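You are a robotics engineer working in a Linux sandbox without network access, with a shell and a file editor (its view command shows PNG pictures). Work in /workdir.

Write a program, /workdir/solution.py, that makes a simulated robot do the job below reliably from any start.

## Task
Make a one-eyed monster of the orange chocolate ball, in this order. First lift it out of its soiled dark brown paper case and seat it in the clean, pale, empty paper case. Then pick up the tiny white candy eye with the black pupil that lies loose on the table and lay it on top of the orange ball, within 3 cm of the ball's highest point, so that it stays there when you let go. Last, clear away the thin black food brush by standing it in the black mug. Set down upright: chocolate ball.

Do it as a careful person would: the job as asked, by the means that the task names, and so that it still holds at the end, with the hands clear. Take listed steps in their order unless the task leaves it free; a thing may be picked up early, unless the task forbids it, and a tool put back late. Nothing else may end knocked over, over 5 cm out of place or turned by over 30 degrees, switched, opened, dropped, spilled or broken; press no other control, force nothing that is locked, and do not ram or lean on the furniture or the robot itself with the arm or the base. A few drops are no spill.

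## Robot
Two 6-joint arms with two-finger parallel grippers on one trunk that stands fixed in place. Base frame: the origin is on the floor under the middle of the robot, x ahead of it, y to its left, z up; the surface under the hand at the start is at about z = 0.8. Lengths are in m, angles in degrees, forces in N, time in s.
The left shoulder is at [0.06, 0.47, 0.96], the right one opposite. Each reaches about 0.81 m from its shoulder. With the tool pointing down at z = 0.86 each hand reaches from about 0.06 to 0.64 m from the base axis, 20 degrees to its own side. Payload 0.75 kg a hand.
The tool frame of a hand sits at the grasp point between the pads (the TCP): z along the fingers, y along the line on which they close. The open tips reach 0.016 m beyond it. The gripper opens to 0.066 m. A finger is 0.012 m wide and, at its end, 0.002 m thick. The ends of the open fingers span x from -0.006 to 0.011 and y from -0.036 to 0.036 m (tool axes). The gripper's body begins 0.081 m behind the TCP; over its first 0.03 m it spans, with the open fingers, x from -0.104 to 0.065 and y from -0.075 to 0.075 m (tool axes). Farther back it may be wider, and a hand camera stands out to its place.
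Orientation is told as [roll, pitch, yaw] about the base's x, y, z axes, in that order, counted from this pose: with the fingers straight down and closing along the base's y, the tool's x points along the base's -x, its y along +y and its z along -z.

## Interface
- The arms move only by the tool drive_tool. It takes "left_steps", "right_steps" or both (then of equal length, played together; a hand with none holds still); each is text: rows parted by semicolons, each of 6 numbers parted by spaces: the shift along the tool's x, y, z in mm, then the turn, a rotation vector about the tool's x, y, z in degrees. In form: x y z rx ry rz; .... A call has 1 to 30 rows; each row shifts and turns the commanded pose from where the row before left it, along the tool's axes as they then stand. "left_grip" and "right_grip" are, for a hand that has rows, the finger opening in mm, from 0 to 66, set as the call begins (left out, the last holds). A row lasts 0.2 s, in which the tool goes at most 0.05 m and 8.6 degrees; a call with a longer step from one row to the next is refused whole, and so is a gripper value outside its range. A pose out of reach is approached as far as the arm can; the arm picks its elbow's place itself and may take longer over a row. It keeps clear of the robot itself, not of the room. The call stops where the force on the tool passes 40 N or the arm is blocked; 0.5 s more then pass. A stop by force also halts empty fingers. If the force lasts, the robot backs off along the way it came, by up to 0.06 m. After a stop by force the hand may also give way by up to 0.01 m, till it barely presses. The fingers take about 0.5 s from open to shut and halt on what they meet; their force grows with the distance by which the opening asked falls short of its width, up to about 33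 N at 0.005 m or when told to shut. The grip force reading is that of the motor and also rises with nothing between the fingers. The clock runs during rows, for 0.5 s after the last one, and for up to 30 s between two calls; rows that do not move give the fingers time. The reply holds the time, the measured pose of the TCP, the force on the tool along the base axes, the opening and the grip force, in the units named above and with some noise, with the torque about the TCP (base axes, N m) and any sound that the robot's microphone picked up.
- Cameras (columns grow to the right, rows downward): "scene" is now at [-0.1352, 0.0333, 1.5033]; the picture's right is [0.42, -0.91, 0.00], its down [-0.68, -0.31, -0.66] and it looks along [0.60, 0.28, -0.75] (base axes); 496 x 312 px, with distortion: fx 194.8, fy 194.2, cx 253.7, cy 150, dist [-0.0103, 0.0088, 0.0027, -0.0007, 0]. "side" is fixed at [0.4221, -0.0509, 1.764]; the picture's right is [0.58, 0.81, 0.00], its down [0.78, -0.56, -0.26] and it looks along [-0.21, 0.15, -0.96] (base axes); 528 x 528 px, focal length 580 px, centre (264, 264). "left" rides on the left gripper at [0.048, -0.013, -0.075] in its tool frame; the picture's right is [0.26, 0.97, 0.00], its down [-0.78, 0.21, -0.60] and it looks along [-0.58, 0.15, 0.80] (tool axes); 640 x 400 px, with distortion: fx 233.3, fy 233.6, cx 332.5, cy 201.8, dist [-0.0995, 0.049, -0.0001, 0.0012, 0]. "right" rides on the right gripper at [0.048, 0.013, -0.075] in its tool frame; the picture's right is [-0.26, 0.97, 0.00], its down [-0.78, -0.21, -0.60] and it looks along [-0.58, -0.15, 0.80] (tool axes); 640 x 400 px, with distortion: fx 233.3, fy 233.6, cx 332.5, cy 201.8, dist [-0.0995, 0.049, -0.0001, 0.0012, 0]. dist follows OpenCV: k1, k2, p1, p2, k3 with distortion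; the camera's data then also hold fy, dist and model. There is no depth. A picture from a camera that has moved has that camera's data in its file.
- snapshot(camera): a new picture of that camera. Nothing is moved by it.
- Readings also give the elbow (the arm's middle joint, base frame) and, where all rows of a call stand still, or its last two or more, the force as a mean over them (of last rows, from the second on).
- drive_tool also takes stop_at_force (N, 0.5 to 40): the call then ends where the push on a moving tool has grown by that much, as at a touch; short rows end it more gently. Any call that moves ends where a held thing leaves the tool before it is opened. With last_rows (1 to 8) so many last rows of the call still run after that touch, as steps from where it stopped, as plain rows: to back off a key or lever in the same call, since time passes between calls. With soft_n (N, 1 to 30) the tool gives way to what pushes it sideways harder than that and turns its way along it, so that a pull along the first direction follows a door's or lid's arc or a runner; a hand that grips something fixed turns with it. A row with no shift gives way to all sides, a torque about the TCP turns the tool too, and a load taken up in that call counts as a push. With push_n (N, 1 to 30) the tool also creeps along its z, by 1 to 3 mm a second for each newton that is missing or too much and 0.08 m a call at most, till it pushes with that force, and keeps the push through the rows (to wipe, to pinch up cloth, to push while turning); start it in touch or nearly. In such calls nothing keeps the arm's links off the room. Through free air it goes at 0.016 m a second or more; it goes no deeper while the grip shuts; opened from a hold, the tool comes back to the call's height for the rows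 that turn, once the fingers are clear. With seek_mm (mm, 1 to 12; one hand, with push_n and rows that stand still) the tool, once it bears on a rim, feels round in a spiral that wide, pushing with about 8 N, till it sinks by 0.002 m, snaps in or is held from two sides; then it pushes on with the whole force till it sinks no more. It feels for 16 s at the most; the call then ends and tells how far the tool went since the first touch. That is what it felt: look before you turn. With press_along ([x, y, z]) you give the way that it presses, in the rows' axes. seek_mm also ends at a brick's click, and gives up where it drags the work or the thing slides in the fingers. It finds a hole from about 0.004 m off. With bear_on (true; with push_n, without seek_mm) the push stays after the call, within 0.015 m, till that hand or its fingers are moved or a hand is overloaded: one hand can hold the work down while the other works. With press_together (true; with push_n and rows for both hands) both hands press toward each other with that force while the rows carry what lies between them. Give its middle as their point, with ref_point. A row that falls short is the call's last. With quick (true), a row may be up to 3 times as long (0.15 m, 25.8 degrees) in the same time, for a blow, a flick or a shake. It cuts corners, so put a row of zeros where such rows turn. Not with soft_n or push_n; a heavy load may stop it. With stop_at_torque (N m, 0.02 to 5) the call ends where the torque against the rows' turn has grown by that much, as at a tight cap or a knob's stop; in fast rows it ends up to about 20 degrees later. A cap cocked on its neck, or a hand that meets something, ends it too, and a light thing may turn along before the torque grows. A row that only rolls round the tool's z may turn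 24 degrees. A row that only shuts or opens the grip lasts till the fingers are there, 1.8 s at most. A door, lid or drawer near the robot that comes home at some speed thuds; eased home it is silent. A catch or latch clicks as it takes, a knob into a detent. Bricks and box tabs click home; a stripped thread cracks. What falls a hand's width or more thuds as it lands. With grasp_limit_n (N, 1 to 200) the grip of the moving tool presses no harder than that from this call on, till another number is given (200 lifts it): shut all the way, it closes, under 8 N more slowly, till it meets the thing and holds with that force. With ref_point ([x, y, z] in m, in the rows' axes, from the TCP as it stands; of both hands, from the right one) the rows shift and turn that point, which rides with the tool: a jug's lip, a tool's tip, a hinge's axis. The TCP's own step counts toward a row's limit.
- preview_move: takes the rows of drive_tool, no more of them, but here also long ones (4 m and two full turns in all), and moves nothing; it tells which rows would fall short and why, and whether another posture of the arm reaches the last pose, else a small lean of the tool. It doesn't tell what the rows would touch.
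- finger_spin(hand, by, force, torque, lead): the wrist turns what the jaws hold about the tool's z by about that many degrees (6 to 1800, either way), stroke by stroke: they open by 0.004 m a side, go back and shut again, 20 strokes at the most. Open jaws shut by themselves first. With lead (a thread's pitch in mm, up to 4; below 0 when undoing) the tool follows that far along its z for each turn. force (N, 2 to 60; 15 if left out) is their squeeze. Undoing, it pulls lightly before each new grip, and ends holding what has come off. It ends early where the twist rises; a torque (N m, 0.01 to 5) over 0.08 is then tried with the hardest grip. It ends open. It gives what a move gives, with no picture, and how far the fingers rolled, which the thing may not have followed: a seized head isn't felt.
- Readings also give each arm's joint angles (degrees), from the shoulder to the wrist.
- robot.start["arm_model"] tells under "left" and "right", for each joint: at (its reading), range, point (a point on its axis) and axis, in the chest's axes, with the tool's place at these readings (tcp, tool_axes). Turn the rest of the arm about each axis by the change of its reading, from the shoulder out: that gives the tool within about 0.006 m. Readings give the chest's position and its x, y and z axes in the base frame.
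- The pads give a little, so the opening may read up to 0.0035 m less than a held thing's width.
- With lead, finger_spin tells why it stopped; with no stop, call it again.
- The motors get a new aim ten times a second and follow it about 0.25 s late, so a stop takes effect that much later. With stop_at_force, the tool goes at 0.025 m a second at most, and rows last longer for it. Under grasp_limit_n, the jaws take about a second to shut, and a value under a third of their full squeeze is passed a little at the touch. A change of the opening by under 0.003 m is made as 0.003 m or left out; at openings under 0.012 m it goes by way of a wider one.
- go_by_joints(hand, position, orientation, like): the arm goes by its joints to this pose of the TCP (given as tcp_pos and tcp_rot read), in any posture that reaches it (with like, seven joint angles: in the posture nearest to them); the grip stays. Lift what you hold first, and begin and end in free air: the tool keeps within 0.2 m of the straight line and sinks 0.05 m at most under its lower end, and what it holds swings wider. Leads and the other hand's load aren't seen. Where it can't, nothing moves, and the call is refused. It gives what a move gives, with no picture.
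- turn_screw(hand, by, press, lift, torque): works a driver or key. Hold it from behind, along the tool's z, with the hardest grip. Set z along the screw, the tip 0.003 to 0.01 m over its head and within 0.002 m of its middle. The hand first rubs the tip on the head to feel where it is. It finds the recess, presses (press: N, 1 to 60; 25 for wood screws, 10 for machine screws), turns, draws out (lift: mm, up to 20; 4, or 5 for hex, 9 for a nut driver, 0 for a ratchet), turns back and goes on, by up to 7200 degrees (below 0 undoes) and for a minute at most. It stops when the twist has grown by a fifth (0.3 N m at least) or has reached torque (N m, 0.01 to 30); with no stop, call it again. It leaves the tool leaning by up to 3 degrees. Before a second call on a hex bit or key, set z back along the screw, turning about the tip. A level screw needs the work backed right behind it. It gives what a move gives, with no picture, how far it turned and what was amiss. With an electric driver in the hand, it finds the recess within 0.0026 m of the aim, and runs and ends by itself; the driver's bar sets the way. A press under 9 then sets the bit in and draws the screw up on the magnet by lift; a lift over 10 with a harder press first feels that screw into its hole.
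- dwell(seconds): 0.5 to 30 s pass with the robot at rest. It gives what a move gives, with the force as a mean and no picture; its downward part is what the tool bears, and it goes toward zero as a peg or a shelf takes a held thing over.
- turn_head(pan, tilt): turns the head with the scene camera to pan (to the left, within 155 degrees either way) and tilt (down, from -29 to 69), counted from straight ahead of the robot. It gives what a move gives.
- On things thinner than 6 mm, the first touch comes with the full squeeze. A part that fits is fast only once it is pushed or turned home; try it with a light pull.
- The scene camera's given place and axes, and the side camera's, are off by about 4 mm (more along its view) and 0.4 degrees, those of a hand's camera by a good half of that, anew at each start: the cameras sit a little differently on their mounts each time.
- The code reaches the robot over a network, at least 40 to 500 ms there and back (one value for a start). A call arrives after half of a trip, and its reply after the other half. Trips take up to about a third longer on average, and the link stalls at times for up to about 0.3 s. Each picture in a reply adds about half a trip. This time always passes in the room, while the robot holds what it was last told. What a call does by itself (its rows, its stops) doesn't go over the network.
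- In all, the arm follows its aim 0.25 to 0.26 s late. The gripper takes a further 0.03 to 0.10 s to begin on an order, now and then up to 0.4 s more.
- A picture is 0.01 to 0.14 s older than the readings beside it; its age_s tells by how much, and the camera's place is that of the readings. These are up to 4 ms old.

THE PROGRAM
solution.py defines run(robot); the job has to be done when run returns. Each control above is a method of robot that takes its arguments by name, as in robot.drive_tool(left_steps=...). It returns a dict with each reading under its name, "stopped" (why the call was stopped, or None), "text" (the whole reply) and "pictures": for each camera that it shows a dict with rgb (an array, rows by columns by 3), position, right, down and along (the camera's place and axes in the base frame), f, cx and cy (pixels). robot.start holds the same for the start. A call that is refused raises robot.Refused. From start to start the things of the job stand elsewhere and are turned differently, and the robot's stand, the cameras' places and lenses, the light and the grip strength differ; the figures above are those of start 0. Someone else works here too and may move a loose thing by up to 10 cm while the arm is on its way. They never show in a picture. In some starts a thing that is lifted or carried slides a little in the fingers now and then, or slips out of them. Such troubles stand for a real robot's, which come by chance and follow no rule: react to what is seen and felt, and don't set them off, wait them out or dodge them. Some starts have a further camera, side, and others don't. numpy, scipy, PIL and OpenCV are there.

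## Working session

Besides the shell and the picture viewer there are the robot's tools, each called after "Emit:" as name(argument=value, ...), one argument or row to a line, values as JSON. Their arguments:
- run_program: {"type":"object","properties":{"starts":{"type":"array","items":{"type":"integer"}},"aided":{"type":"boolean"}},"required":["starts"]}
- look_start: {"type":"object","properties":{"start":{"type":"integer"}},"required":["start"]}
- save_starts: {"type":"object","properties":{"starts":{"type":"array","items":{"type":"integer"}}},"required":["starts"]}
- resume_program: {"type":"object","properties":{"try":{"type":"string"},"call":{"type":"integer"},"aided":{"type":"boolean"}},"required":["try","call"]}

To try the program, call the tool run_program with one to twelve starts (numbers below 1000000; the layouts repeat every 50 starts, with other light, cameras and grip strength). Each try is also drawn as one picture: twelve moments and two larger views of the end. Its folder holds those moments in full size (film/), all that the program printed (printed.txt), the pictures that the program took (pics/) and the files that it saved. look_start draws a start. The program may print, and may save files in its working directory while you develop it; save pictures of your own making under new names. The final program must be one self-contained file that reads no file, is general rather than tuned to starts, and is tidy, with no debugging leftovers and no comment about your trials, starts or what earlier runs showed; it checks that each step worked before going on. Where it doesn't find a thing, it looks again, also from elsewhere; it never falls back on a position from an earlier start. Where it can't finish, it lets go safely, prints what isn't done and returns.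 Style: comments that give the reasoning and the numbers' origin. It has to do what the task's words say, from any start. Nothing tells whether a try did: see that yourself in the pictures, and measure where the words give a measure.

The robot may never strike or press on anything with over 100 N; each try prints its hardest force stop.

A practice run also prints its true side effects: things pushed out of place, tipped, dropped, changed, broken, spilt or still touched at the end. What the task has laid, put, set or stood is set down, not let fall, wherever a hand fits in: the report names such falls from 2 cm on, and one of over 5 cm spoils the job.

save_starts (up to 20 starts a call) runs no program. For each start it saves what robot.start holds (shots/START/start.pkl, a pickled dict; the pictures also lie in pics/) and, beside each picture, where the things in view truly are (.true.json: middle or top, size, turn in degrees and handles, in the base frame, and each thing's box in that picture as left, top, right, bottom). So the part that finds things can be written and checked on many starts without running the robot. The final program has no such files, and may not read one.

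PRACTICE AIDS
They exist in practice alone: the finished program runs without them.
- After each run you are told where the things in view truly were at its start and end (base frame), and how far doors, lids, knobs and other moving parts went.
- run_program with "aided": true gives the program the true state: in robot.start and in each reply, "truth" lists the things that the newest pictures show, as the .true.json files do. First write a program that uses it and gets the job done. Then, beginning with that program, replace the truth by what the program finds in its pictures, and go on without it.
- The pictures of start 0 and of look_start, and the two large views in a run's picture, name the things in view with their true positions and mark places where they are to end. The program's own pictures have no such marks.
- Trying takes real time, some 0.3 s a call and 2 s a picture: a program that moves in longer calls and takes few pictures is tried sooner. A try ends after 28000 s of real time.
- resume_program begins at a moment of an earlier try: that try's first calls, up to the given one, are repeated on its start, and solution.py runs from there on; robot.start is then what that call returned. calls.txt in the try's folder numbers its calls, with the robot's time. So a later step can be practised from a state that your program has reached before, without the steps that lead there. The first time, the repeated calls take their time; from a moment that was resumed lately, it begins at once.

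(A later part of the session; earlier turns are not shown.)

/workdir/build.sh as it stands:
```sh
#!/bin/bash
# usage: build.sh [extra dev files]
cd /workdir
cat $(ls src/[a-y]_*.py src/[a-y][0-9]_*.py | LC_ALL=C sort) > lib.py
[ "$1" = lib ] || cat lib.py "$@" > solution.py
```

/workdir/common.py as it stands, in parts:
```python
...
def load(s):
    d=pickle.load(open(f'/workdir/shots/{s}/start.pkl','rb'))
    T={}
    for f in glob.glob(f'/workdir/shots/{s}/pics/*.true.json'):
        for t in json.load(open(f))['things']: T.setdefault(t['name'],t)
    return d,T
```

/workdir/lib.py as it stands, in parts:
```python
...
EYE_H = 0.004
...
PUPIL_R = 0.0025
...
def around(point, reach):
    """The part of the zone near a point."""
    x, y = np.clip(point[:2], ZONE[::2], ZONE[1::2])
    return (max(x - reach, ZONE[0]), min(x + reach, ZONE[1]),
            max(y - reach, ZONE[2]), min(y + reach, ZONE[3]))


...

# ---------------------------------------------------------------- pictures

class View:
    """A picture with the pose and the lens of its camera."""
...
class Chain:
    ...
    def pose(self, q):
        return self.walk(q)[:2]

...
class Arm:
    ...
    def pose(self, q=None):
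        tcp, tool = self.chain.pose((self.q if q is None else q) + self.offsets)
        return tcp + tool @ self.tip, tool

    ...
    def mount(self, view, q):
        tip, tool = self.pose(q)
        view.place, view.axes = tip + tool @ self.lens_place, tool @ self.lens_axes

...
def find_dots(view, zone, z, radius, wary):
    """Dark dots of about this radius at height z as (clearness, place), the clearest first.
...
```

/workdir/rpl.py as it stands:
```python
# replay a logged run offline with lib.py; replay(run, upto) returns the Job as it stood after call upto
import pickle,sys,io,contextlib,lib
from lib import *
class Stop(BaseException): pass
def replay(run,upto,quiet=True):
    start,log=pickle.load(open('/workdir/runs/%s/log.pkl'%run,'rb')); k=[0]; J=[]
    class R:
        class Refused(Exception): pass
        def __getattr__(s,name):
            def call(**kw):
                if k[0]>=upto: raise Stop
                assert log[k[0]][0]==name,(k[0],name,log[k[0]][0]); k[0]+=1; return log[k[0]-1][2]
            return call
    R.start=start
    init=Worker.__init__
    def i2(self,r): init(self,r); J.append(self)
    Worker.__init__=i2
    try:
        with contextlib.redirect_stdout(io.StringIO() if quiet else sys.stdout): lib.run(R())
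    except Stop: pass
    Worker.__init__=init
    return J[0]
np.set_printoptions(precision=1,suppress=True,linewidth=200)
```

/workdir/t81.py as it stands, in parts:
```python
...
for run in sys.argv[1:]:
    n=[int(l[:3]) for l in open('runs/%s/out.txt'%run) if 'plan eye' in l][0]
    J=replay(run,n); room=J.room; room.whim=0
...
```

Emit:
run_program(
  starts=[116,30,73,55,31,13,125,126,127,128,129,130],
  aided=true,
)

```text
start 116: the program ran to its end; ended at 191 s after 102 calls; force stops 0; side effects: none; picture: runs/042_start116/film.png
truly, at the start (base frame, m): chocolate bomb middle [0.43, -0.04, 0.833], turned -90.0 degrees; paper case middle [0.415, 0.142, 0.814], turned -89.0 degrees; candy eye middle [0.32, -0.005, 0.802], turned -95.0 degrees; food brush middle [0.314, 0.122, 0.803], turned -64.0 degrees; mug middle [0.413, 0.336, 0.847], turned -56.0 degrees; soiled paper case middle [0.43, -0.04, 0.814], turned -90.0 degrees; skeleton hand ornament middle [0.648, 0.268, 0.821], turned -90.0 degrees
truly, at the end (base frame, m): chocolate bomb middle [0.416, 0.142, 0.833], turned -78.0 degrees; paper case middle [0.415, 0.142, 0.814], turned -89.0 degrees; candy eye middle [0.414, 0.143, 0.867], turned -78.0 degrees; food brush middle [0.314, 0.122, 0.803], turned -64.0 degrees; mug middle [0.413, 0.336, 0.847], turned -56.0 degrees; soiled paper case middle [0.43, -0.04, 0.814], turned -90.0 degrees; chocolate bomb with eyes middle [0.661, 0.103, 0.833], turned -90.0 degrees; paper case of the bomb with eyes middle [0.662, 0.1, 0.815], turned -70.0 degrees; skeleton hand ornament middle [0.648, 0.268, 0.821], turned -90.0 degrees; small bowl middle [0.717, 0.044, 0.82], turned -90.0 degrees; round piping nozzle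 middle [0.522, -0.344, 0.814], turned -4.0 degrees; round-tip piping bag middle [0.519, -0.438, 0.82]; string lights middle [0.761, 0.128, 0.81]; left table drawer middle [0.471, 0.42, 0.683], slid to 0.0 (shut 0.0, open 0.36); lace cloth middle [0.786, 0.13, 0.8], its own corners [[0.488, 0.53, 0.8], [0.488, -0.27, 0.8], [1.085, -0.27, 0.8], [1.085, 0.53, 0.8]], 100% lying open; bat stopper middle [0.809, 0.053, 0.934], turned -95.0 degrees
truly, parts that move: right table drawer slides from 0 (shut) to 360 (open) mm: 0 at the start, 0 to 0 on the way, 0 at the end; left table drawer slides from 0 (shut) to 360 (open) mm: 0 at the start, 0 to 0 on the way, 0 at the end; remote on button slides from 0 (shut) to 2 (open) mm: -0 at the start, -0 to -0 on the way, -0 at the end
102 placed True

start 30: the program ran to its end; ended at 200 s after 109 calls; force stops 0; side effects: none; picture: runs/042_start30/film.png
truly, at the start (base frame, m): chocolate bomb middle [0.43, -0.09, 0.833], turned -90.0 degrees; paper case middle [0.401, 0.09, 0.814], turned -148.0 degrees; candy eye middle [0.284, -0.066, 0.802], turned 5.0 degrees; food brush middle [0.277, 0.038, 0.803], turned -56.0 degrees; mug middle [0.304, 0.211, 0.847], turned 168.0 degrees; soiled paper case middle [0.43, -0.09, 0.814], turned -90.0 degrees; round piping nozzle middle [0.522, -0.394, 0.814], turned -4.0 degrees; short flameless candle middle [0.698, -0.188, 0.875], turned -50.0 degrees; right table drawer middle [0.471, -0.27, 0.683], slid to 0.0 (shut 0.0, open 0.36)
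truly, at the end (base frame, m): chocolate bomb middle [0.401, 0.088, 0.833], turned -77.0 degrees; paper case middle [0.401, 0.09, 0.814], turned -148.0 degrees; candy eye middle [0.368, 0.051, 0.802], turned 134.0 degrees; food brush middle [0.277, 0.038, 0.803], turned -56.0 degrees; mug middle [0.304, 0.211, 0.847], turned 168.0 degrees; soiled paper case middle [0.43, -0.09, 0.814], turned -90.0 degrees; left eye of the bomb middle [0.655, 0.06, 0.866], turned -79.0 degrees; right eye of the bomb middle [0.663, 0.044, 0.866], turned -116.0 degrees; chocolate bomb with eyes middle [0.661, 0.053, 0.833], turned -90.0 degrees; paper case of the bomb with eyes middle [0.662, 0.05, 0.815], turned -70.0 degrees; skeleton hand ornament middle [0.648, 0.218, 0.821], turned -90.0 degrees; round piping nozzle middle [0.522, -0.394, 0.814], turned -4.0 degrees; round-tip piping bag middle [0.519, -0.488, 0.82]; small bowl middle [0.717, -0.006, 0.82], turned -90.0 degrees; grass piping nozzle middle [0.601, -0.394, 0.814], turned -177.0 degrees; left table drawer middle [0.471, 0.37, 0.683], slid to 0.0 (shut 0.0, open 0.36)
truly, parts that move: right table drawer slides from 0 (shut) to 360 (open) mm: 0 at the start, 0 to 0 on the way, 0 at the end; remote off button slides from 0 (shut) to 2 (open) mm: -0 at the start, -0 to -0 on the way, -0 at the end; remote on button slides from 0 (shut) to 2 (open) mm: -0 at the start, -0 to -0 on the way, -0 at the end; left table drawer slides from 0 (shut) to 360 (open) mm: 0 at the start, 0 to 0 on the way, 0 at the end; string lights switch slides from -12 (shut) to 0 (open) mm: -0 at the start, -0 to -0 on the way, -0 at the end
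109 placed False

start 73: the program ran to its end; ended at 216 s after 117 calls; force stops 0; side effects: none; picture: runs/042_start73/film.png
truly, at the start (base frame, m): chocolate bomb middle [0.48, -0.04, 0.833], turned -90.0 degrees; paper case middle [0.49, 0.082, 0.814], turned 10.0 degrees; candy eye middle [0.405, -0.106, 0.802], turned 117.0 degrees; food brush middle [0.364, 0.17, 0.803], turned -17.0 degrees; mug middle [0.445, 0.294, 0.847], turned 96.0 degrees; soiled paper case middle [0.48, -0.04, 0.814], turned -90.0 degrees
truly, at the end (base frame, m): chocolate bomb middle [0.491, 0.082, 0.833], turned -81.0 degrees; paper case middle [0.49, 0.082, 0.814], turned 10.0 degrees; candy eye middle [0.489, 0.082, 0.867], turned 82.0 degrees; food brush middle [0.364, 0.17, 0.803], turned -17.0 degrees; mug middle [0.445, 0.294, 0.847], turned 96.0 degrees; soiled paper case middle [0.48, -0.04, 0.814], turned -90.0 degrees; left eye of the bomb middle [0.705, 0.11, 0.866], turned -79.0 degrees; right eye of the bomb middle [0.713, 0.094, 0.866], turned -116.0 degrees; chocolate bomb with eyes middle [0.711, 0.103, 0.833], turned -90.0 degrees; paper case of the bomb with eyes middle [0.712, 0.1, 0.815], turned -70.0 degrees; skeleton hand ornament middle [0.698, 0.268, 0.821], turned -90.0 degrees; small bowl middle [0.767, 0.044, 0.82], turned -90.0 degrees; string lights middle [0.811, 0.128, 0.81]; short flameless candle middle [0.748, -0.138, 0.875], turned -50.0 degrees; round piping nozzle middle [0.572, -0.344, 0.814], turned -4.0 degrees; bat stopper middle [0.859, 0.053, 0.934], turned -95.0 degrees
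truly, parts that move: remote off button slides from 0 (shut) to 2 (open) mm: -0 at the start, -0 to -0 on the way, -0 at the end; left table drawer slides from 0 (shut) to 360 (open) mm: 0 at the start, 0 to 0 on the way, 0 at the end; right table drawer slides from 0 (shut) to 360 (open) mm: 0 at the start, 0 to 0 on the way, 0 at the end; remote on button slides from 0 (shut) to 2 (open) mm: -0 at the start, -0 to -0 on the way, -0 at the end
 69 Trouble: the eye has moved
117 placed True

start 55: the program ran to its end; ended at 191 s after 109 calls; force stops 0; side effects: none; picture: runs/042_start55/film.png
truly, at the start (base frame, m): chocolate bomb middle [0.43, -0.09, 0.833], turned -90.0 degrees; paper case middle [0.424, 0.089, 0.814], turned -113.0 degrees; candy eye middle [0.278, -0.086, 0.802], turned -160.0 degrees; food brush middle [0.281, 0.181, 0.803], turned -78.0 degrees; mug middle [0.421, 0.244, 0.847], turned 59.0 degrees; soiled paper case middle [0.43, -0.09, 0.814], turned -90.0 degrees; skeleton hand ornament middle [0.648, 0.218, 0.821], turned -90.0 degrees; chocolate bomb with eyes middle [0.661, 0.053, 0.833], turned -90.0 degrees
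truly, at the end (base frame, m): chocolate bomb middle [0.423, 0.086, 0.833], turned -59.0 degrees; paper case middle [0.424, 0.089, 0.814], turned -113.0 degrees; candy eye middle [0.418, 0.09, 0.866], turned -139.0 degrees; food brush middle [0.281, 0.181, 0.803], turned -78.0 degrees; mug middle [0.421, 0.244, 0.847], turned 59.0 degrees; soiled paper case middle [0.43, -0.09, 0.814], turned -90.0 degrees; chocolate bomb with eyes middle [0.661, 0.053, 0.833], turned -90.0 degrees; paper case of the bomb with eyes middle [0.662, 0.05, 0.815], turned -70.0 degrees; skeleton hand ornament middle [0.648, 0.218, 0.821], turned -90.0 degrees; small bowl middle [0.717, -0.006, 0.82], turned -90.0 degrees; round piping nozzle middle [0.522, -0.394, 0.814], turned -4.0 degrees; round-tip piping bag middle [0.519, -0.488, 0.82]; string lights middle [0.761, 0.078, 0.81]; left table drawer middle [0.471, 0.37, 0.683], slid to 0.0 (shut 0.0, open 0.36); lace cloth middle [0.787, 0.08, 0.8], its own corners [[0.488, 0.48, 0.8], [0.488, -0.32, 0.8], [1.085, -0.32, 0.8], [1.085, 0.48, 0.8]], 100% lying open; bat stopper middle [0.809, 0.003, 0.934], turned -95.0 degrees
truly, parts that move: right table drawer slides from 0 (shut) to 360 (open) mm: 0 at the start, 0 to 0 on the way, 0 at the end; left table drawer slides from 0 (shut) to 360 (open) mm: 0 at the start, 0 to 0 on the way, 0 at the end; remote off button slides from 0 (shut) to 2 (open) mm: -0 at the start, -0 to -0 on the way, -0 at the end; remote on button slides from 0 (shut) to 2 (open) mm: -0 at the start, -0 to -0 on the way, -0 at the end; string lights switch slides from -12 (shut) to 0 (open) mm: -0 at the start, -0 to -0 on the way, -0 at the end
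109 placed True

start 31: the program ran to its end; ended at 478 s after 224 calls; force stops 0; side effects: none; picture: runs/042_start31/film.png
truly, at the start (base frame, m): chocolate bomb middle [0.43, -0.14, 0.833], turned -90.0 degrees; paper case middle [0.408, 0.101, 0.814], turned 28.0 degrees; candy eye middle [0.461, -0.073, 0.802], turned 107.0 degrees; food brush middle [0.315, 0.003, 0.803], turned 177.0 degrees; mug middle [0.392, 0.231, 0.847], turned -177.0 degrees; soiled paper case middle [0.43, -0.14, 0.814], turned -90.0 degrees
truly, at the end (base frame, m): chocolate bomb middle [0.398, 0.123, 0.833], turned -53.0 degrees; paper case middle [0.4, 0.124, 0.814], turned 28.0 degrees; candy eye middle [0.418, 0.124, 0.803], turned 149.0 degrees; food brush middle [0.315, 0.003, 0.803], turned 177.0 degrees; mug middle [0.392, 0.231, 0.847], turned -177.0 degrees; soiled paper case middle [0.437, -0.165, 0.814], turned -82.0 degrees; round piping nozzle middle [0.522, -0.444, 0.814], turned -4.0 degrees; round-tip piping bag middle [0.519, -0.538, 0.82]; candle remote middle [0.58, 0.52, 0.807], turned -90.0 degrees; grass piping nozzle middle [0.601, -0.444, 0.814], turned -177.0 degrees; sponge middle [0.545, 0.67, 0.816]; right table drawer middle [0.471, -0.32, 0.683], slid to 0.0 (shut 0.0, open 0.36); grass-tip piping bag middle [0.602, -0.538, 0.821]; left table drawer middle [0.471, 0.32, 0.683], slid to 0.0 (shut 0.0, open 0.36)
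truly, parts that move: right table drawer slides from 0 (shut) to 360 (open) mm: 0 at the start, 0 to 0 on the way, 0 at the end; left table drawer slides from 0 (shut) to 360 (open) mm: 0 at the start, 0 to 0 on the way, 0 at the end; remote off button slides from 0 (shut) to 2 (open) mm: -0 at the start, -0 to -0 on the way, -0 at the end; dial turns from 0 (shut) to 355 (open) degrees: 0 at the start, 0 to 0 on the way, 0 at the end; remote on button slides from 0 (shut) to 2 (open) mm: -0 at the start, -0 to -0 on the way, -0 at the end; string lights switch slides from -12 (shut) to 0 (open) mm: -0 at the start, -0 to -0 on the way, -0 at the end
 88 Trouble: the right arm was stopped: stopped in row 16 (right hand): the held thing left the tool; the commanded pose is now the measured one
220 Giving up: the eye is nowhere to be seen
223 Not done: laying the eye on the ball; standing the brush in the mug

start 13: the program ran to its end; ended at 217 s after 129 calls; force stops 0; side effects: none; picture: runs/042_start13/film.png
truly, at the start (base frame, m): chocolate bomb middle [0.48, -0.09, 0.833], turned -90.0 degrees; paper case middle [0.476, 0.03, 0.814], turned -179.0 degrees; candy eye middle [0.303, -0.085, 0.802], turned 169.0 degrees; food brush middle [0.334, 0.063, 0.803], turned -120.0 degrees; mug middle [0.467, 0.153, 0.847], turned 66.0 degrees; soiled paper case middle [0.48, -0.09, 0.814], turned -90.0 degrees; round-tip piping bag middle [0.569, -0.488, 0.82]; teaspoon middle [0.63, -0.67, 0.807], turned 0.0 degrees
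truly, at the end (base frame, m): chocolate bomb middle [0.477, 0.03, 0.833], turned -82.0 degrees; paper case middle [0.476, 0.03, 0.814], turned -179.0 degrees; candy eye middle [0.477, 0.03, 0.867], turned -171.0 degrees; food brush middle [0.334, 0.063, 0.803], turned -120.0 degrees; mug middle [0.467, 0.153, 0.847], turned 66.0 degrees; soiled paper case middle [0.48, -0.09, 0.814], turned -90.0 degrees; chocolate bomb with eyes middle [0.711, 0.053, 0.833], turned -90.0 degrees; paper case of the bomb with eyes middle [0.712, 0.05, 0.815], turned -70.0 degrees; skeleton hand ornament middle [0.698, 0.217, 0.821], turned -90.0 degrees; small bowl middle [0.767, -0.006, 0.82], turned -90.0 degrees; string lights middle [0.811, 0.078, 0.81]; round piping nozzle middle [0.572, -0.394, 0.814], turned -4.0 degrees; short flameless candle middle [0.748, -0.188, 0.875], turned -50.0 degrees; round-tip piping bag middle [0.569, -0.488, 0.82]; bat stopper middle [0.859, 0.003, 0.934], turned -95.0 degrees; lace cloth middle [0.837, 0.08, 0.8], its own corners [[0.538, 0.48, 0.8], [0.538, -0.32, 0.8], [1.135, -0.32, 0.8], [1.135, 0.48, 0.8]], 100% lying open
truly, parts that move: right table drawer slides from 0 (shut) to 360 (open) mm: 0 at the start, 0 to 0 on the way, 0 at the end; left table drawer slides from 0 (shut) to 360 (open) mm: 0 at the start, 0 to 0 on the way, 0 at the end; remote off button slides from 0 (shut) to 2 (open) mm: -0 at the start, -0 to -0 on the way, -0 at the end; remote on button slides from 0 (shut) to 2 (open) mm: -0 at the start, -0 to -0 on the way, -0 at the end; string lights switch slides from -12 (shut) to 0 (open) mm: -0 at the start, -0 to -0 on the way, -0 at the end
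129 placed True

start 125: the program ran to its end; ended at 284 s after 147 calls; force stops 0; side effects: none; picture: runs/042_start125/film.png
truly, at the start (base frame, m): chocolate bomb middle [0.43, -0.09, 0.833], turned -90.0 degrees; paper case middle [0.413, 0.068, 0.814], turned 81.0 degrees; candy eye middle [0.33, -0.141, 0.802], turned -111.0 degrees; food brush middle [0.293, 0.223, 0.803], turned -96.0 degrees; mug middle [0.387, 0.298, 0.847], turned 99.0 degrees; soiled paper case middle [0.43, -0.09, 0.814], turned -90.0 degrees; left eye of the bomb middle [0.655, 0.06, 0.866], turned -79.0 degrees; right eye of the bomb middle [0.663, 0.043, 0.866], turned -116.0 degrees; skeleton hand ornament middle [0.648, 0.218, 0.821], turned -90.0 degrees; chocolate bomb with eyes middle [0.661, 0.053, 0.833], turned -90.0 degrees
truly, at the end (base frame, m): chocolate bomb middle [0.414, 0.068, 0.833], turned -80.0 degrees; paper case middle [0.413, 0.068, 0.814], turned 81.0 degrees; candy eye middle [0.414, 0.07, 0.867], turned 39.0 degrees; food brush middle [0.293, 0.223, 0.803], turned -96.0 degrees; mug middle [0.387, 0.298, 0.847], turned 99.0 degrees; soiled paper case middle [0.431, -0.091, 0.814], turned -89.0 degrees; left eye of the bomb middle [0.655, 0.06, 0.866], turned -79.0 degrees; right eye of the bomb middle [0.663, 0.043, 0.866], turned -116.0 degrees; chocolate bomb with eyes middle [0.661, 0.053, 0.833], turned -90.0 degrees; paper case of the bomb with eyes middle [0.662, 0.05, 0.815], turned -70.0 degrees; skeleton hand ornament middle [0.648, 0.218, 0.821], turned -90.0 degrees; small bowl middle [0.717, -0.006, 0.82], turned -90.0 degrees; round piping nozzle middle [0.522, -0.394, 0.814], turned -4.0 degrees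; round-tip piping bag middle [0.519, -0.488, 0.82]; string lights middle [0.761, 0.078, 0.81]; short flameless candle middle [0.698, -0.188, 0.875], turned -50.0 degrees
truly, parts that move: right table drawer slides from 0 (shut) to 360 (open) mm: 0 at the start, 0 to 0 on the way, 0 at the end; left table drawer slides from 0 (shut) to 360 (open) mm: 0 at the start, 0 to 0 on the way, 0 at the end; remote off button slides from 0 (shut) to 2 (open) mm: -0 at the start, -0 to -0 on the way, -0 at the end; remote on button slides from 0 (shut) to 2 (open) mm: -0 at the start, -0 to -0 on the way, -0 at the end; string lights switch slides from -12 (shut) to 0 (open) mm: -0 at the start, -0 to -0 on the way, -0 at the end
 86 Trouble: the right arm was stopped: stopped in row 19 (right hand): the held thing left the tool; the commanded pose is now the measured one
147 placed True

start 126: the program ran to its end; ended at 257 s after 128 calls; force stops 0; side effects: none; picture: runs/042_start126/film.png
truly, at the start (base frame, m): chocolate bomb middle [0.48, -0.04, 0.833], turned -90.0 degrees; paper case middle [0.448, 0.141, 0.814], turned -66.0 degrees; candy eye middle [0.495, 0.036, 0.802], turned -11.0 degrees; food brush middle [0.354, 0.094, 0.803], turned 85.0 degrees; mug middle [0.454, 0.277, 0.847], turned 108.0 degrees; soiled paper case middle [0.48, -0.04, 0.814], turned -90.0 degrees; left eye of the bomb middle [0.705, 0.11, 0.866], turned -79.0 degrees
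truly, at the end (base frame, m): chocolate bomb middle [0.448, 0.142, 0.833], turned -79.0 degrees; paper case middle [0.448, 0.141, 0.814], turned -66.0 degrees; candy eye middle [0.454, 0.14, 0.866], turned -2.0 degrees; food brush middle [0.354, 0.094, 0.803], turned 85.0 degrees; mug middle [0.439, 0.348, 0.847], turned 109.0 degrees; soiled paper case middle [0.48, -0.04, 0.814], turned -90.0 degrees; left eye of the bomb middle [0.705, 0.11, 0.866], turned -79.0 degrees; right eye of the bomb middle [0.713, 0.093, 0.866], turned -116.0 degrees; chocolate bomb with eyes middle [0.711, 0.103, 0.833], turned -90.0 degrees; paper case of the bomb with eyes middle [0.712, 0.1, 0.815], turned -70.0 degrees; skeleton hand ornament middle [0.698, 0.267, 0.821], turned -90.0 degrees; small bowl middle [0.767, 0.044, 0.82], turned -90.0 degrees; round piping nozzle middle [0.572, -0.344, 0.814], turned -4.0 degrees; round-tip piping bag middle [0.569, -0.438, 0.82]; string lights middle [0.811, 0.128, 0.81]; left table drawer middle [0.521, 0.42, 0.683], slid to 0.0 (shut 0.0, open 0.36)
truly, parts that move: left table drawer slides from 0 (shut) to 360 (open) mm: 0 at the start, 0 to 0 on the way, 0 at the end; right table drawer slides from 0 (shut) to 360 (open) mm: 0 at the start, 0 to 0 on the way, 0 at the end; remote off button slides from 0 (shut) to 2 (open) mm: -0 at the start, -0 to -0 on the way, -0 at the end; remote on button slides from 0 (shut) to 2 (open) mm: -0 at the start, -0 to -0 on the way, -0 at the end
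 40 Trouble: the mug isn't where it was
128 placed True

start 127: the program ran to its end; ended at 303 s after 167 calls; force stops 0; side effects: none; picture: runs/042_start127/film.png
truly, at the start (base frame, m): chocolate bomb middle [0.48, -0.14, 0.833], turned -90.0 degrees; paper case middle [0.48, 0.0, 0.814], turned -90.0 degrees; food brush middle [0.393, 0.047, 0.803], turned 66.0 degrees; mug middle [0.469, 0.219, 0.847], turned -139.0 degrees; soiled paper case middle [0.48, -0.14, 0.814], turned -90.0 degrees
truly, at the end (base frame, m): chocolate bomb middle [0.478, -0.001, 0.833], turned -80.0 degrees; paper case middle [0.48, 0.0, 0.814], turned -90.0 degrees; candy eye middle [0.476, -0.004, 0.867], turned 57.0 degrees; food brush middle [0.393, 0.047, 0.803], turned 66.0 degrees; mug middle [0.469, 0.219, 0.847], turned -139.0 degrees; soiled paper case middle [0.48, -0.14, 0.814], turned -90.0 degrees; left eye of the bomb middle [0.705, 0.01, 0.866], turned -79.0 degrees; chocolate bomb with eyes middle [0.711, 0.003, 0.833], turned -90.0 degrees; paper case of the bomb with eyes middle [0.712, 0.0, 0.815], turned -70.0 degrees; small bowl middle [0.767, -0.056, 0.82], turned -90.0 degrees; skeleton hand ornament middle [0.698, 0.167, 0.821], turned -90.0 degrees; short flameless candle middle [0.748, -0.238, 0.875], turned -50.0 degrees; string lights middle [0.811, 0.028, 0.81]; bat stopper middle [0.859, -0.047, 0.934], turned -95.0 degrees; right table drawer middle [0.521, -0.32, 0.683], slid to 0.0 (shut 0.0, open 0.36); remote off button middle [0.616, 0.52, 0.815], slid to -0.0 (shut 0.0, open 0.002)
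truly, parts that move: right table drawer slides from 0 (shut) to 360 (open) mm: 0 at the start, 0 to 0 on the way, 0 at the end; left table drawer slides from 0 (shut) to 360 (open) mm: 0 at the start, 0 to 0 on the way, 0 at the end; remote off button slides from 0 (shut) to 2 (open) mm: -0 at the start, -0 to -0 on the way, -0 at the end; dial turns from 0 (shut) to 355 (open) degrees: 0 at the start, 0 to 0 on the way, 0 at the end; remote on button slides from 0 (shut) to 2 (open) mm: -0 at the start, -0 to -0 on the way, -0 at the end; string lights switch slides from -12 (shut) to 0 (open) mm: -0 at the start, -0 to -0 on the way, -0 at the end
 89 Trouble: the right arm was stopped: stopped in row 16 (right hand): the held thing left the tool; the commanded pose is now the measured one
115 Trouble: the eye isn't where it was
167 placed True

start 128: the program ran to its end; ended at 292 s after 165 calls; force stops 0; side effects: none; picture: runs/042_start128/film.png
truly, at the start (base frame, m): chocolate bomb middle [0.48, -0.09, 0.833], turned -90.0 degrees; paper case middle [0.481, 0.066, 0.814], turned -135.0 degrees; candy eye middle [0.345, 0.013, 0.802], turned -143.0 degrees; food brush middle [0.35, 0.113, 0.803], turned -90.0 degrees; mug middle [0.42, 0.216, 0.847], turned 76.0 degrees; soiled paper case middle [0.48, -0.09, 0.814], turned -90.0 degrees
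truly, at the end (base frame, m): chocolate bomb middle [0.489, 0.066, 0.833], turned -81.0 degrees; paper case middle [0.486, 0.066, 0.814], turned -134.0 degrees; candy eye middle [0.489, 0.073, 0.866], turned -101.0 degrees; food brush middle [0.35, 0.113, 0.803], turned -90.0 degrees; mug middle [0.444, 0.279, 0.847], turned 79.0 degrees; soiled paper case middle [0.48, -0.09, 0.814], turned -90.0 degrees; chocolate bomb with eyes middle [0.711, 0.053, 0.833], turned -90.0 degrees; paper case of the bomb with eyes middle [0.712, 0.05, 0.815], turned -70.0 degrees; skeleton hand ornament middle [0.698, 0.217, 0.821], turned -90.0 degrees; small bowl middle [0.767, -0.006, 0.82], turned -90.0 degrees; string lights middle [0.811, 0.078, 0.81]; round piping nozzle middle [0.572, -0.394, 0.814], turned -4.0 degrees; left table drawer middle [0.521, 0.37, 0.683], slid to 0.0 (shut 0.0, open 0.36); round-tip piping bag middle [0.569, -0.488, 0.82]; lace cloth middle [0.837, 0.08, 0.8], its own corners [[0.538, 0.48, 0.8], [0.538, -0.32, 0.8], [1.135, -0.32, 0.8], [1.135, 0.48, 0.8]], 100% lying open; bat stopper middle [0.859, 0.003, 0.934], turned -95.0 degrees
truly, parts that move: right table drawer slides from 0 (shut) to 360 (open) mm: 0 at the start, 0 to 0 on the way, 0 at the end; left table drawer slides from 0 (shut) to 360 (open) mm: 0 at the start, 0 to 0 on the way, 0 at the end; remote off button slides from 0 (shut) to 2 (open) mm: -0 at the start, -0 to -0 on the way, -0 at the end; remote on button slides from 0 (shut) to 2 (open) mm: -0 at the start, -0 to -0 on the way, -0 at the end; string lights switch slides from -12 (shut) to 0 (open) mm: -0 at the start, -0 to -0 on the way, -0 at the end
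 65 Trouble: the mug isn't where it was
 94 Trouble: the left arm was stopped: stopped in row 5 (left hand): the held thing left the tool; the commanded pose is now the measured one
165 placed True

start 129: the program ran to its end; ended at 182 s after 106 calls; force stops 0; side effects: none; picture: runs/042_start129/film.png
truly, at the start (base frame, m): chocolate bomb middle [0.48, -0.09, 0.833], turned -90.0 degrees; paper case middle [0.453, 0.008, 0.814], turned 88.0 degrees; candy eye middle [0.475, 0.103, 0.802], turned 55.0 degrees; food brush middle [0.328, 0.147, 0.803], turned 99.0 degrees; mug middle [0.435, 0.228, 0.847], turned 8.0 degrees; soiled paper case middle [0.48, -0.09, 0.814], turned -90.0 degrees
truly, at the end (base frame, m): chocolate bomb middle [0.45, 0.006, 0.833], turned -82.0 degrees; paper case middle [0.453, 0.008, 0.814], turned 88.0 degrees; candy eye middle [0.45, 0.002, 0.867], turned 57.0 degrees; food brush middle [0.328, 0.147, 0.803], turned 99.0 degrees; mug middle [0.435, 0.228, 0.847], turned 8.0 degrees; soiled paper case middle [0.48, -0.09, 0.814], turned -90.0 degrees; left eye of the bomb middle [0.705, 0.06, 0.866], turned -79.0 degrees; right eye of the bomb middle [0.713, 0.043, 0.866], turned -116.0 degrees; chocolate bomb with eyes middle [0.711, 0.053, 0.833], turned -90.0 degrees; paper case of the bomb with eyes middle [0.712, 0.05, 0.815], turned -70.0 degrees; skeleton hand ornament middle [0.698, 0.217, 0.821], turned -90.0 degrees; small bowl middle [0.767, -0.006, 0.82], turned -90.0 degrees; round piping nozzle middle [0.572, -0.394, 0.814], turned -4.0 degrees; round-tip piping bag middle [0.569, -0.488, 0.82]; short flameless candle middle [0.748, -0.188, 0.875], turned -50.0 degrees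; string lights middle [0.811, 0.078, 0.81]
truly, parts that move: right table drawer slides from 0 (shut) to 360 (open) mm: 0 at the start, 0 to 0 on the way, 0 at the end; left table drawer slides from 0 (shut) to 360 (open) mm: 0 at the start, 0 to 0 on the way, 0 at the end; remote off button slides from 0 (shut) to 2 (open) mm: -0 at the start, -0 to -0 on the way, -0 at the end; remote on button slides from 0 (shut) to 2 (open) mm: -0 at the start, -0 to -0 on the way, -0 at the end; string lights switch slides from -12 (shut) to 0 (open) mm: -0 at the start, -0 to -0 on the way, -0 at the end
106 placed True

start 130: the program ran to its end; ended at 169 s after 97 calls; force stops 0; side effects: none; picture: runs/042_start130/film.png
truly, at the start (base frame, m): chocolate bomb middle [0.43, -0.09, 0.833], turned -90.0 degrees; paper case middle [0.401, 0.09, 0.814], turned -148.0 degrees; candy eye middle [0.284, -0.066, 0.802], turned 5.0 degrees; food brush middle [0.277, 0.038, 0.803], turned -56.0 degrees; mug middle [0.304, 0.211, 0.847], turned 168.0 degrees; soiled paper case middle [0.43, -0.09, 0.814], turned -90.0 degrees
truly, at the end (base frame, m): chocolate bomb middle [0.4, 0.088, 0.833], turned -77.0 degrees; paper case middle [0.401, 0.09, 0.814], turned -148.0 degrees; candy eye middle [0.401, 0.087, 0.867], turned 23.0 degrees; food brush middle [0.277, 0.038, 0.803], turned -56.0 degrees; mug middle [0.304, 0.211, 0.847], turned 168.0 degrees; soiled paper case middle [0.43, -0.09, 0.814], turned -90.0 degrees; chocolate bomb with eyes middle [0.661, 0.053, 0.833], turned -90.0 degrees; paper case of the bomb with eyes middle [0.662, 0.05, 0.815], turned -70.0 degrees; skeleton hand ornament middle [0.648, 0.218, 0.821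], turned -90.0 degrees; round piping nozzle middle [0.522, -0.394, 0.814], turned -4.0 degrees; small bowl middle [0.717, -0.006, 0.82], turned -90.0 degrees; round-tip piping bag middle [0.519, -0.488, 0.82]; string lights middle [0.761, 0.078, 0.81]; grass piping nozzle middle [0.601, -0.394, 0.814], turned -177.0 degrees; left table drawer middle [0.471, 0.37, 0.683], slid to 0.0 (shut 0.0, open 0.36); lace cloth middle [0.786, 0.08, 0.8], its own corners [[0.488, 0.48, 0.8], [0.488, -0.32, 0.8], [1.085, -0.32, 0.8], [1.085, 0.48, 0.8]], 100% lying open
truly, parts that move: right table drawer slides from 0 (shut) to 360 (open) mm: 0 at the start, 0 to 0 on the way, 0 at the end; left table drawer slides from 0 (shut) to 360 (open) mm: 0 at the start, 0 to 0 on the way, 0 at the end; remote on button slides from 0 (shut) to 2 (open) mm: -0 at the start, -0 to -0 on the way, -0 at the end; remote off button slides from 0 (shut) to 2 (open) mm: -0 at the start, -0 to -0 on the way, -0 at the end; string lights switch slides from -12 (shut) to 0 (open) mm: -0 at the start, -0 to -0 on the way, -0 at the end
 97 placed True
```

```bash
cd /workdir && cat > t89.py <<'EOF'
import glob,re,sys,numpy as np
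np.set_printoptions(precision=1,suppress=True,linewidth=200)
for d in sorted(glob.glob('runs/%s_start*'%sys.argv[1])):
    out=open(d+'/out.txt').read(); s=d[13:]
    p=re.findall(r'# pupil (\S+) \[.*?\] \[(.*?)\]',out)
    for tag,v in re.findall(r'# probe (\w) (.*)',out):
        v=np.array(v.split(),float); y=v[8:10]; ax=np.array([[y[1],-y[0]],y])
        if tag=='A':
            s+=' pup %s %s bz %.1f'%(p[-1][0][:4],ax@np.array(p[-1][1].split(),float)[:2],v[10]) if p else ' nopup'
        s+='\n   %s true %s gap %.1f tilt %d/%d err %s z %.1f'%(tag,ax@v[:2],np.linalg.norm(v[:3])-34,v[3],v[4],ax@(v[:2]-v[5:7]),v[7]-32)
    print(s, re.findall(r'felt (\w+)',out), re.findall(r'placed (\w+)',out))
EOF
python t89.py 042
```

```text
t116 nopup
   A true [-0.7 -0.7] gap 1.0 tilt 0/0 err [-1.3 -0.1] z 0.9
   T true [-2.   2.2] gap 0.1 tilt 0/0 err [-2.5 -0.9] z -0.5
   B true [-0.7 -0.7] gap 1.0 tilt 1/0 err [-0.9  0.6] z 0.6 ['True'] ['True']
t125 nopup
   A true [-1.4 -0.1] gap 1.0 tilt 180/0 err [ 0.2 -0.1] z 1.5
   T true [-2.2  0.6] gap -0.9 tilt 177/0 err [-1.3  0.1] z -0.9
   B true [-1.5  1.3] gap 1.1 tilt 177/0 err [-1.1  0.3] z 0.8 ['True'] ['True']
t126 nopup
   A true [2.3 2. ] gap 1.1 tilt 1/0 err [1.7 0.7] z 1.4
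   T true [ 1.4 -0.1] gap 1.0 tilt 1/0 err [ 1.6 -0.1] z 1.3
   B true [2.2 0.5] gap 4.1 tilt 1/0 err [1.8 0. ] z 4.9 ['True'] ['True']
t127 nopup
   A true [0. 0.] gap 1.0 tilt 175/0 err [-0.1 -0.3] z 2.2
   T true [-0.8 -0.7] gap 0.0 tilt 175/0 err [-0.9 -0.6] z 0.1
   B true [-3.6 -0.5] gap 1.2 tilt 176/0 err [-1.7 -0.7] z 1.2 ['True'] ['True']
t128 nopup
   A true [-1.4  0. ] gap 5.0 tilt 6/0 err [-1.1  0.8] z 4.4
   T true [-2.8  0.1] gap 0.1 tilt 5/0 err [-0.8  0.5] z -0.6
   B true [-2.8  1.5] gap 4.1 tilt 5/0 err [-1.  -0.1] z 4.3 ['False'] ['True']
t129 nopup
   A true [0. 0.] gap 1.0 tilt 5/1 err [1.1 0.4] z 1.1
   T true [1.4 0.1] gap 7.0 tilt 5/1 err [ 1.5 -0.4] z 7.2
   B true [ 1.5 -1.3] gap 12.0 tilt 5/1 err [ 1.5 -0.5] z 11.9 ['True'] ['True']
t13 nopup
   A true [-1.4 -0. ] gap 2.0 tilt 0/0 err [-1.2  0.2] z 1.6
   T true [0. 0.] gap 0.0 tilt 1/1 err [-1.8  0.6] z -0.1
   B true [0. 0.] gap 0.0 tilt 1/0 err [-0.5 -0.1] z 0.1 ['True'] ['True']
t130 nopup
   A true [2.1 0.8] gap 2.1 tilt 1/0 err [ 1.4 -0. ] z 1.0
   T true [4.2 0.3] gap 0.3 tilt 1/0 err [1.9 0. ] z -0.9
   B true [1.4 0.1] gap 0.0 tilt 1/0 err [1.4 0.3] z -0.1 ['True'] ['True']
t30 nopup
   A true [2.8 0.2] gap 2.1 tilt 2/0 err [2.3 0. ] z 1.5
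   T true [0. 0.] gap -1.0 tilt 2/0 err [ 0.6 -0. ] z -1.2
   B true [ 0.1 -1.4] gap 0.0 tilt 2/0 err [0.4 0.2] z -0.7 ['True'] ['False']
t31 [] []
t55 nopup
   A true [-0.7 -0.7] gap 2.0 tilt 0/1 err [-0.8 -0.4] z 1.3
   T true [-2.1 -0.8] gap -0.9 tilt 2/0 err [-1.6 -0.3] z -0.9
   B true [-4.2 -0.1] gap 1.3 tilt 5/0 err [-2.3 -0.4] z 0.6 ['True'] ['True']
t73 nopup
   A true [ 0.7 -0.7] gap 2.0 tilt 1/0 err [0.3 0.1] z 1.5
   T true [-0.8 -0.7] gap 0.0 tilt 1/0 err [-0.1 -0.9] z -1.0
   B true [-1.5 -1.3] gap 0.1 tilt 1/0 err [-0.5 -0.8] z 0.1 ['True'] ['True']
```

```bash
cd /workdir && for s in 128 129; do awk '/low route/{b=""} {b=b"\n"$0} END{print b}' runs/042_start$s/out.txt | grep "touch\|over ball\|felt" | cut -c1-90; echo; done; grep -h "over ball" runs/03[2-5]_start*/out.txt | grep -c True;  grep -h "over ball" runs/03[2-5]_start*/out.txt | wc -l
```

```text
140 # touch [-0.32  2.5   2.15] 0.0
141 # touch [-0.22  2.5   1.85] 1.701912338108345
142 # touch [0.29 1.9  1.67] 3.3709656969274064
143 # over ball [0.19 2.01 1.37] True
145 # touch [-3.09 -0.06 -0.55] 0.0
145 # over ball [-3.09 -0.06 -0.55] False
147 # touch [-0.76 -0.29  0.18] 0.0
147 # over ball [-0.76 -0.29  0.18] False
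150 # touch [-1.81  1.11 -4.74] 0.0
150 # felt False [-1.81  1.11 -4.74]
153 # touch [-2.2   0.18  1.2 ] 0.0
154 # touch [-2.41  0.39  0.69] 0.6942797794192712
155 # touch [-2.5   0.59 -0.9 ] 0.0
155 # over ball [-2.5   0.59 -0.9 ] False
157 # touch [-1.27  2.18 -1.77] 0.0
157 # over ball [-1.27  2.18 -1.77] False
159 # touch [0.23 1.92 1.95] 0.0
160 # touch [-0.2   2.45  0.13] 0.0
160 # over ball [-0.2   2.45  0.13] False

 84 # touch [-1.    0.63 -0.69] 0.0
 84 # over ball [-1.    0.63 -0.69] False
 87 # touch [ 0.67 -0.18  5.53] 2.0
 88 # touch [ 1.   -0.43  5.61] 4.0
 89 # touch [ 1.29 -0.96  5.5 ] 5.884531688171041
 90 # felt True [0.37 0.42 5.44]
 93 # touch [ 1.32 -1.12  7.89] 0.8018762882292512
 94 # touch [ 0.89 -0.83  5.69] 0.0
 95 # touch [ 1.09 -1.19  4.87] 1.1762243732241755
 96 # touch [ 1.1  -1.31  5.06] 3.1762243732241755
 97 # touch [ 1.31 -1.99  3.84] 3.9560374801420553
 98 # touch [ 1.62 -2.46  3.62] 5.729392981877461
 99 # over ball [ 1.29 -1.49  3.15] True
101 # touch [-0.57 -0.53 -0.74] 0.0
101 # over ball [-0.57 -0.53 -0.74] False

9
80
```

```bash
cd /workdir && grep -A2 "over ball.*True" runs/03[0-5]_start*/out.txt | grep "over ball" | sed 's/runs.//; s/.out.txt//; s/# over ball//' | cut -c1-70; echo; python - <<'EOF'
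import glob,re,numpy as np
Z=[]
for d in glob.glob('runs/03[0-5]_start*'):
    out=open(d+'/out.txt').read()
    for blk in re.split('low route|grip eye',out)[1:]:
        m=re.findall(r'over ball \[(.*?)\] (\w+)',blk)
        if m: Z.append([*map(float,m[-1][0].split()),len(m)])
Z=np.array(Z); print(len(Z),np.sort(Z[:,2]).round(1)); print(np.sort(np.hypot(Z[:,0],Z[:,1])).round(1)); print(np.bincount(Z[:,3].astype(int)))
EOF
```

```text
030_start19:104  [ 1.04 -0.45  4.18] True
030_start19:109  [0.6  0.98 7.76] True
033_start79: 85  [ 0.74 -0.25  3.07] True
033_start79: 95  [ 0.49 -2.21  2.41] True
033_start79- 97  [-0.4   0.94 -2.43] False
033_start81: 90  [1.09 1.37 5.01] True
033_start81: 95  [1.54 1.52 9.  ] True
033_start81:104  [0.54 1.99 5.43] True
033_start81:113  [0.08 2.28 4.82] True
034_start101:241  [-0.02  0.23  1.42] True
035_start117: 92  [-0.42  0.05 -0.06] True
035_start122: 92  [-1.14 -0.38  3.55] True
035_start122- 94  [-1.08  0.01 -0.07] False

63 [-1.1 -0.9 -0.9 -0.9 -0.9 -0.8 -0.8 -0.8 -0.8 -0.7 -0.6 -0.6 -0.6 -0.4
 -0.4 -0.3 -0.3 -0.2 -0.2 -0.2 -0.2 -0.1 -0.1 -0.1 -0.1  0.   0.   0.
  0.   0.   0.1  0.1  0.1  0.1  0.1  0.1  0.2  0.2  0.2  0.2  0.2  0.2
  0.2  0.2  0.2  0.2  0.3  0.3  0.3  0.3  0.3  0.3  0.3  0.3  0.4  0.4
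  0.4  0.4  0.4  0.5  0.5  4.8  7.8]
[0.2 0.3 0.4 0.4 0.5 0.5 0.6 0.6 0.6 0.6 0.6 0.7 0.8 0.9 0.9 1.  1.  1.
 1.1 1.1 1.1 1.1 1.1 1.1 1.1 1.1 1.1 1.1 1.1 1.2 1.2 1.2 1.2 1.2 1.2 1.3
 1.3 1.3 1.3 1.4 1.4 1.4 1.4 1.4 1.5 1.5 1.5 1.6 1.6 1.6 1.6 1.7 1.7 1.7
 1.7 1.7 1.8 1.9 2.  2.3 2.5 2.7 2.7]
[ 0 38 15  6  4]
```

```bash
cd /workdir && cat > t90.py <<'EOF'
import pickle,glob,numpy as np,re,sys,os
R=[]
for d in sorted(glob.glob('runs/03[2-5]_start*')+glob.glob('runs/042_start*')):
    start,log=pickle.load(open(d+'/log.pkl','rb')); prev=None; z0=None
    for n,(name,kw,r) in enumerate(log):
        if not isinstance(r,dict): continue
        s='left' if 'left_steps' in kw else 'right'
        if kw.get(s+'_grip')==0 and prev and prev[s+'_opening']>0.065: z0=(r[s+'_tcp_pos'][2],r[s+'_tcp_rot'][1])
        if kw.get(s+'_grip')==66 and prev and 0.055<prev[s+'_opening']<0.0655 and z0:
            R.append((round(1000*(prev[s+'_tcp_pos'][2]-z0[0]),1),round(prev[s+'_tcp_rot'][1]-z0[1]),d[5:].replace('start',''),n+1)); z0=None
        if 'left_opening' in r: prev=r
R.sort(); print([r[0] for r in R]); print(R[-8:])
EOF
timeout 550 python t90.py
```

```text
[-0.5, 0.0, 0.4, 0.8, 1.4, 1.4, 1.8, 1.9, 2.1, 2.6, 2.6, 2.7, 2.8, 2.8, 3.2, 3.2, 3.4, 3.4, 3.4, 3.5, 3.8, 3.8, 3.9, 4.0, 4.0, 4.1, 4.1, 4.1, 4.3, 4.4, 4.4, 4.4, 4.5, 4.7, 4.8, 4.8, 4.9, 5.2, 5.2, 5.2, 5.2, 5.3, 5.5, 6.3, 6.4, 6.5, 6.8, 7.0, 7.0, 7.6, 8.2, 9.1, 9.4, 10.2, 10.5, 12.0, 13.3, 16.0, 19.4, 20.3]
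[(9.4, 0, '032_66', 53), (10.2, 0, '032_64', 55), (10.5, -1, '033_87', 67), (12.0, 0, '042_126', 67), (13.3, -2, '033_100', 53), (16.0, 0, '033_86', 97), (19.4, 0, '042_127', 54), (20.3, 0, '035_124', 56)]
```

```bash
cd /workdir && for s in 035_start124:56 042_start127:54 033_start86:97 033_start100:53; do d=${s%:*}; n=${s#*:}; echo $d; awk -v n=$n '$1>n-16 && $1<=n' runs/$d/out.txt | grep "touch\|in hand" | cut -c1-60; done
```

```text
035_start124
 49 # in hand [ 4.09 -0.07  1.67] 0.062 0.5833333333333334
 51 # in hand [4.68 0.11 6.49] 0.0605 0.7083333333333334
 53 # touch [-0.11 -0.05  1.73] 0.0
 54 # touch [ 0.61 -0.46  1.14] 1.1408387652125374
 55 # touch [ 0.83 -0.82 -0.34] 0.0
042_start127
 49 # in hand [ 5.5  -0.2   7.93] 0.0605 0.6083333333333333
 51 # in hand [ 5.6  -0.11  7.87] 0.0605 0.6166666666666667
 53 # touch [-1.49 -1.3  -0.09] 0.0
033_start86
 88 # in hand [9.46 0.03 1.87] 0.0614 0.5833333333333334
 92 # in hand [9.74 0.06 1.81] 0.0614 0.7
 94 # touch [0.4  0.84 3.89] 0.0
 95 # touch [0.67 1.11 1.71] 0.0
 96 # touch [ 0.49  0.95 -0.41] 0.0
033_start100
 48 # in hand [ 2.08 -0.07 -1.99] 0.0619 0.5083333333333333
 50 # in hand [ 2.35  0.1  -2.34] 0.0619 0.5083333333333333
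 52 # touch [-0.53 -0.38 -0.06] 0.0
```

```bash
cd /workdir && rm -rf src && cp -r /tmp/src_e72 src && ./build.sh lib && cat > t91.py <<'EOF'
from rpl import *
import re,sys
for s in sys.argv[1:]:
    run='042_start'+s; out=open('runs/%s/out.txt'%run).read()
    n=int(re.findall(r'(\d+) # sight ball',out[:out.index('# probe')])[-1])
    v=np.array([np.array(x.split(),float) for x in re.findall(r'# probe \w (.*)',out)]); y=v[0,8:10]; ax=np.array([[y[1],-y[0]],y])
    job=replay(run,n); arm=job.hold.arm
    start,log=pickle.load(open('/workdir/runs/%s/log.pkl'%run,'rb'))
    view=View(log[n-1][2]['pictures'][arm.side]); arm.mount(view,arm.q)
    tip,tool=arm.pose(); held=arm.load[0]; base=tip+tool@held
    print(s,'err',ax@(v[:,:2]-v[:,5:7]).mean(0),'tilt',v[0,3],[(round(float(c),2),ax@(1000*(p-base))[:2]) for c,p in find_dots(view,around(base,0.02),base[2]+EYE_H,PUPIL_R,False)[:2]],flush=True)
EOF
(timeout 550 python t91.py 116 125 126 127 128 129 > /tmp/a.txt &  timeout 550 python t91.py 13 130 30 55 73 > /tmp/b.txt; wait); cat /tmp/a.txt /tmp/b.txt
```

```text
116 err [-1.6 -0.1] tilt 0.0 [(0.21, array([-0.3,  1.3]))]
125 err [-0.7  0.1] tilt 180.0 [(0.18, array([18.3,  4.3]))]
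126 err [1.7 0.2] tilt 1.0 [(0.31, array([0.1, 0.9]))]
127 err [-0.9 -0.5] tilt 175.0 []
128 err [-0.9  0.4] tilt 6.0 [(0.26, array([0.1, 0.8]))]
129 err [ 1.4 -0.2] tilt 5.0 [(0.43, array([ 0.1, -0.6])), (0.16, array([-7.9,  1.1]))]
13 err [-1.2  0.2] tilt 0.0 [(0.28, array([-0.1, -1. ])), (0.26, array([18. , -2.8]))]
130 err [1.6 0.1] tilt 1.0 [(0.27, array([0.4, 0.1]))]
30 err [1.1 0.1] tilt 2.0 [(0.3, array([0.6, 0.2]))]
55 err [-1.6 -0.3] tilt 0.0 [(0.23, array([-0.3, -0. ]))]
73 err [-0.1 -0.5] tilt 1.0 [(0.37, array([-0.9, -1.1])), (0.33, array([-8.4, 13.4]))]
```

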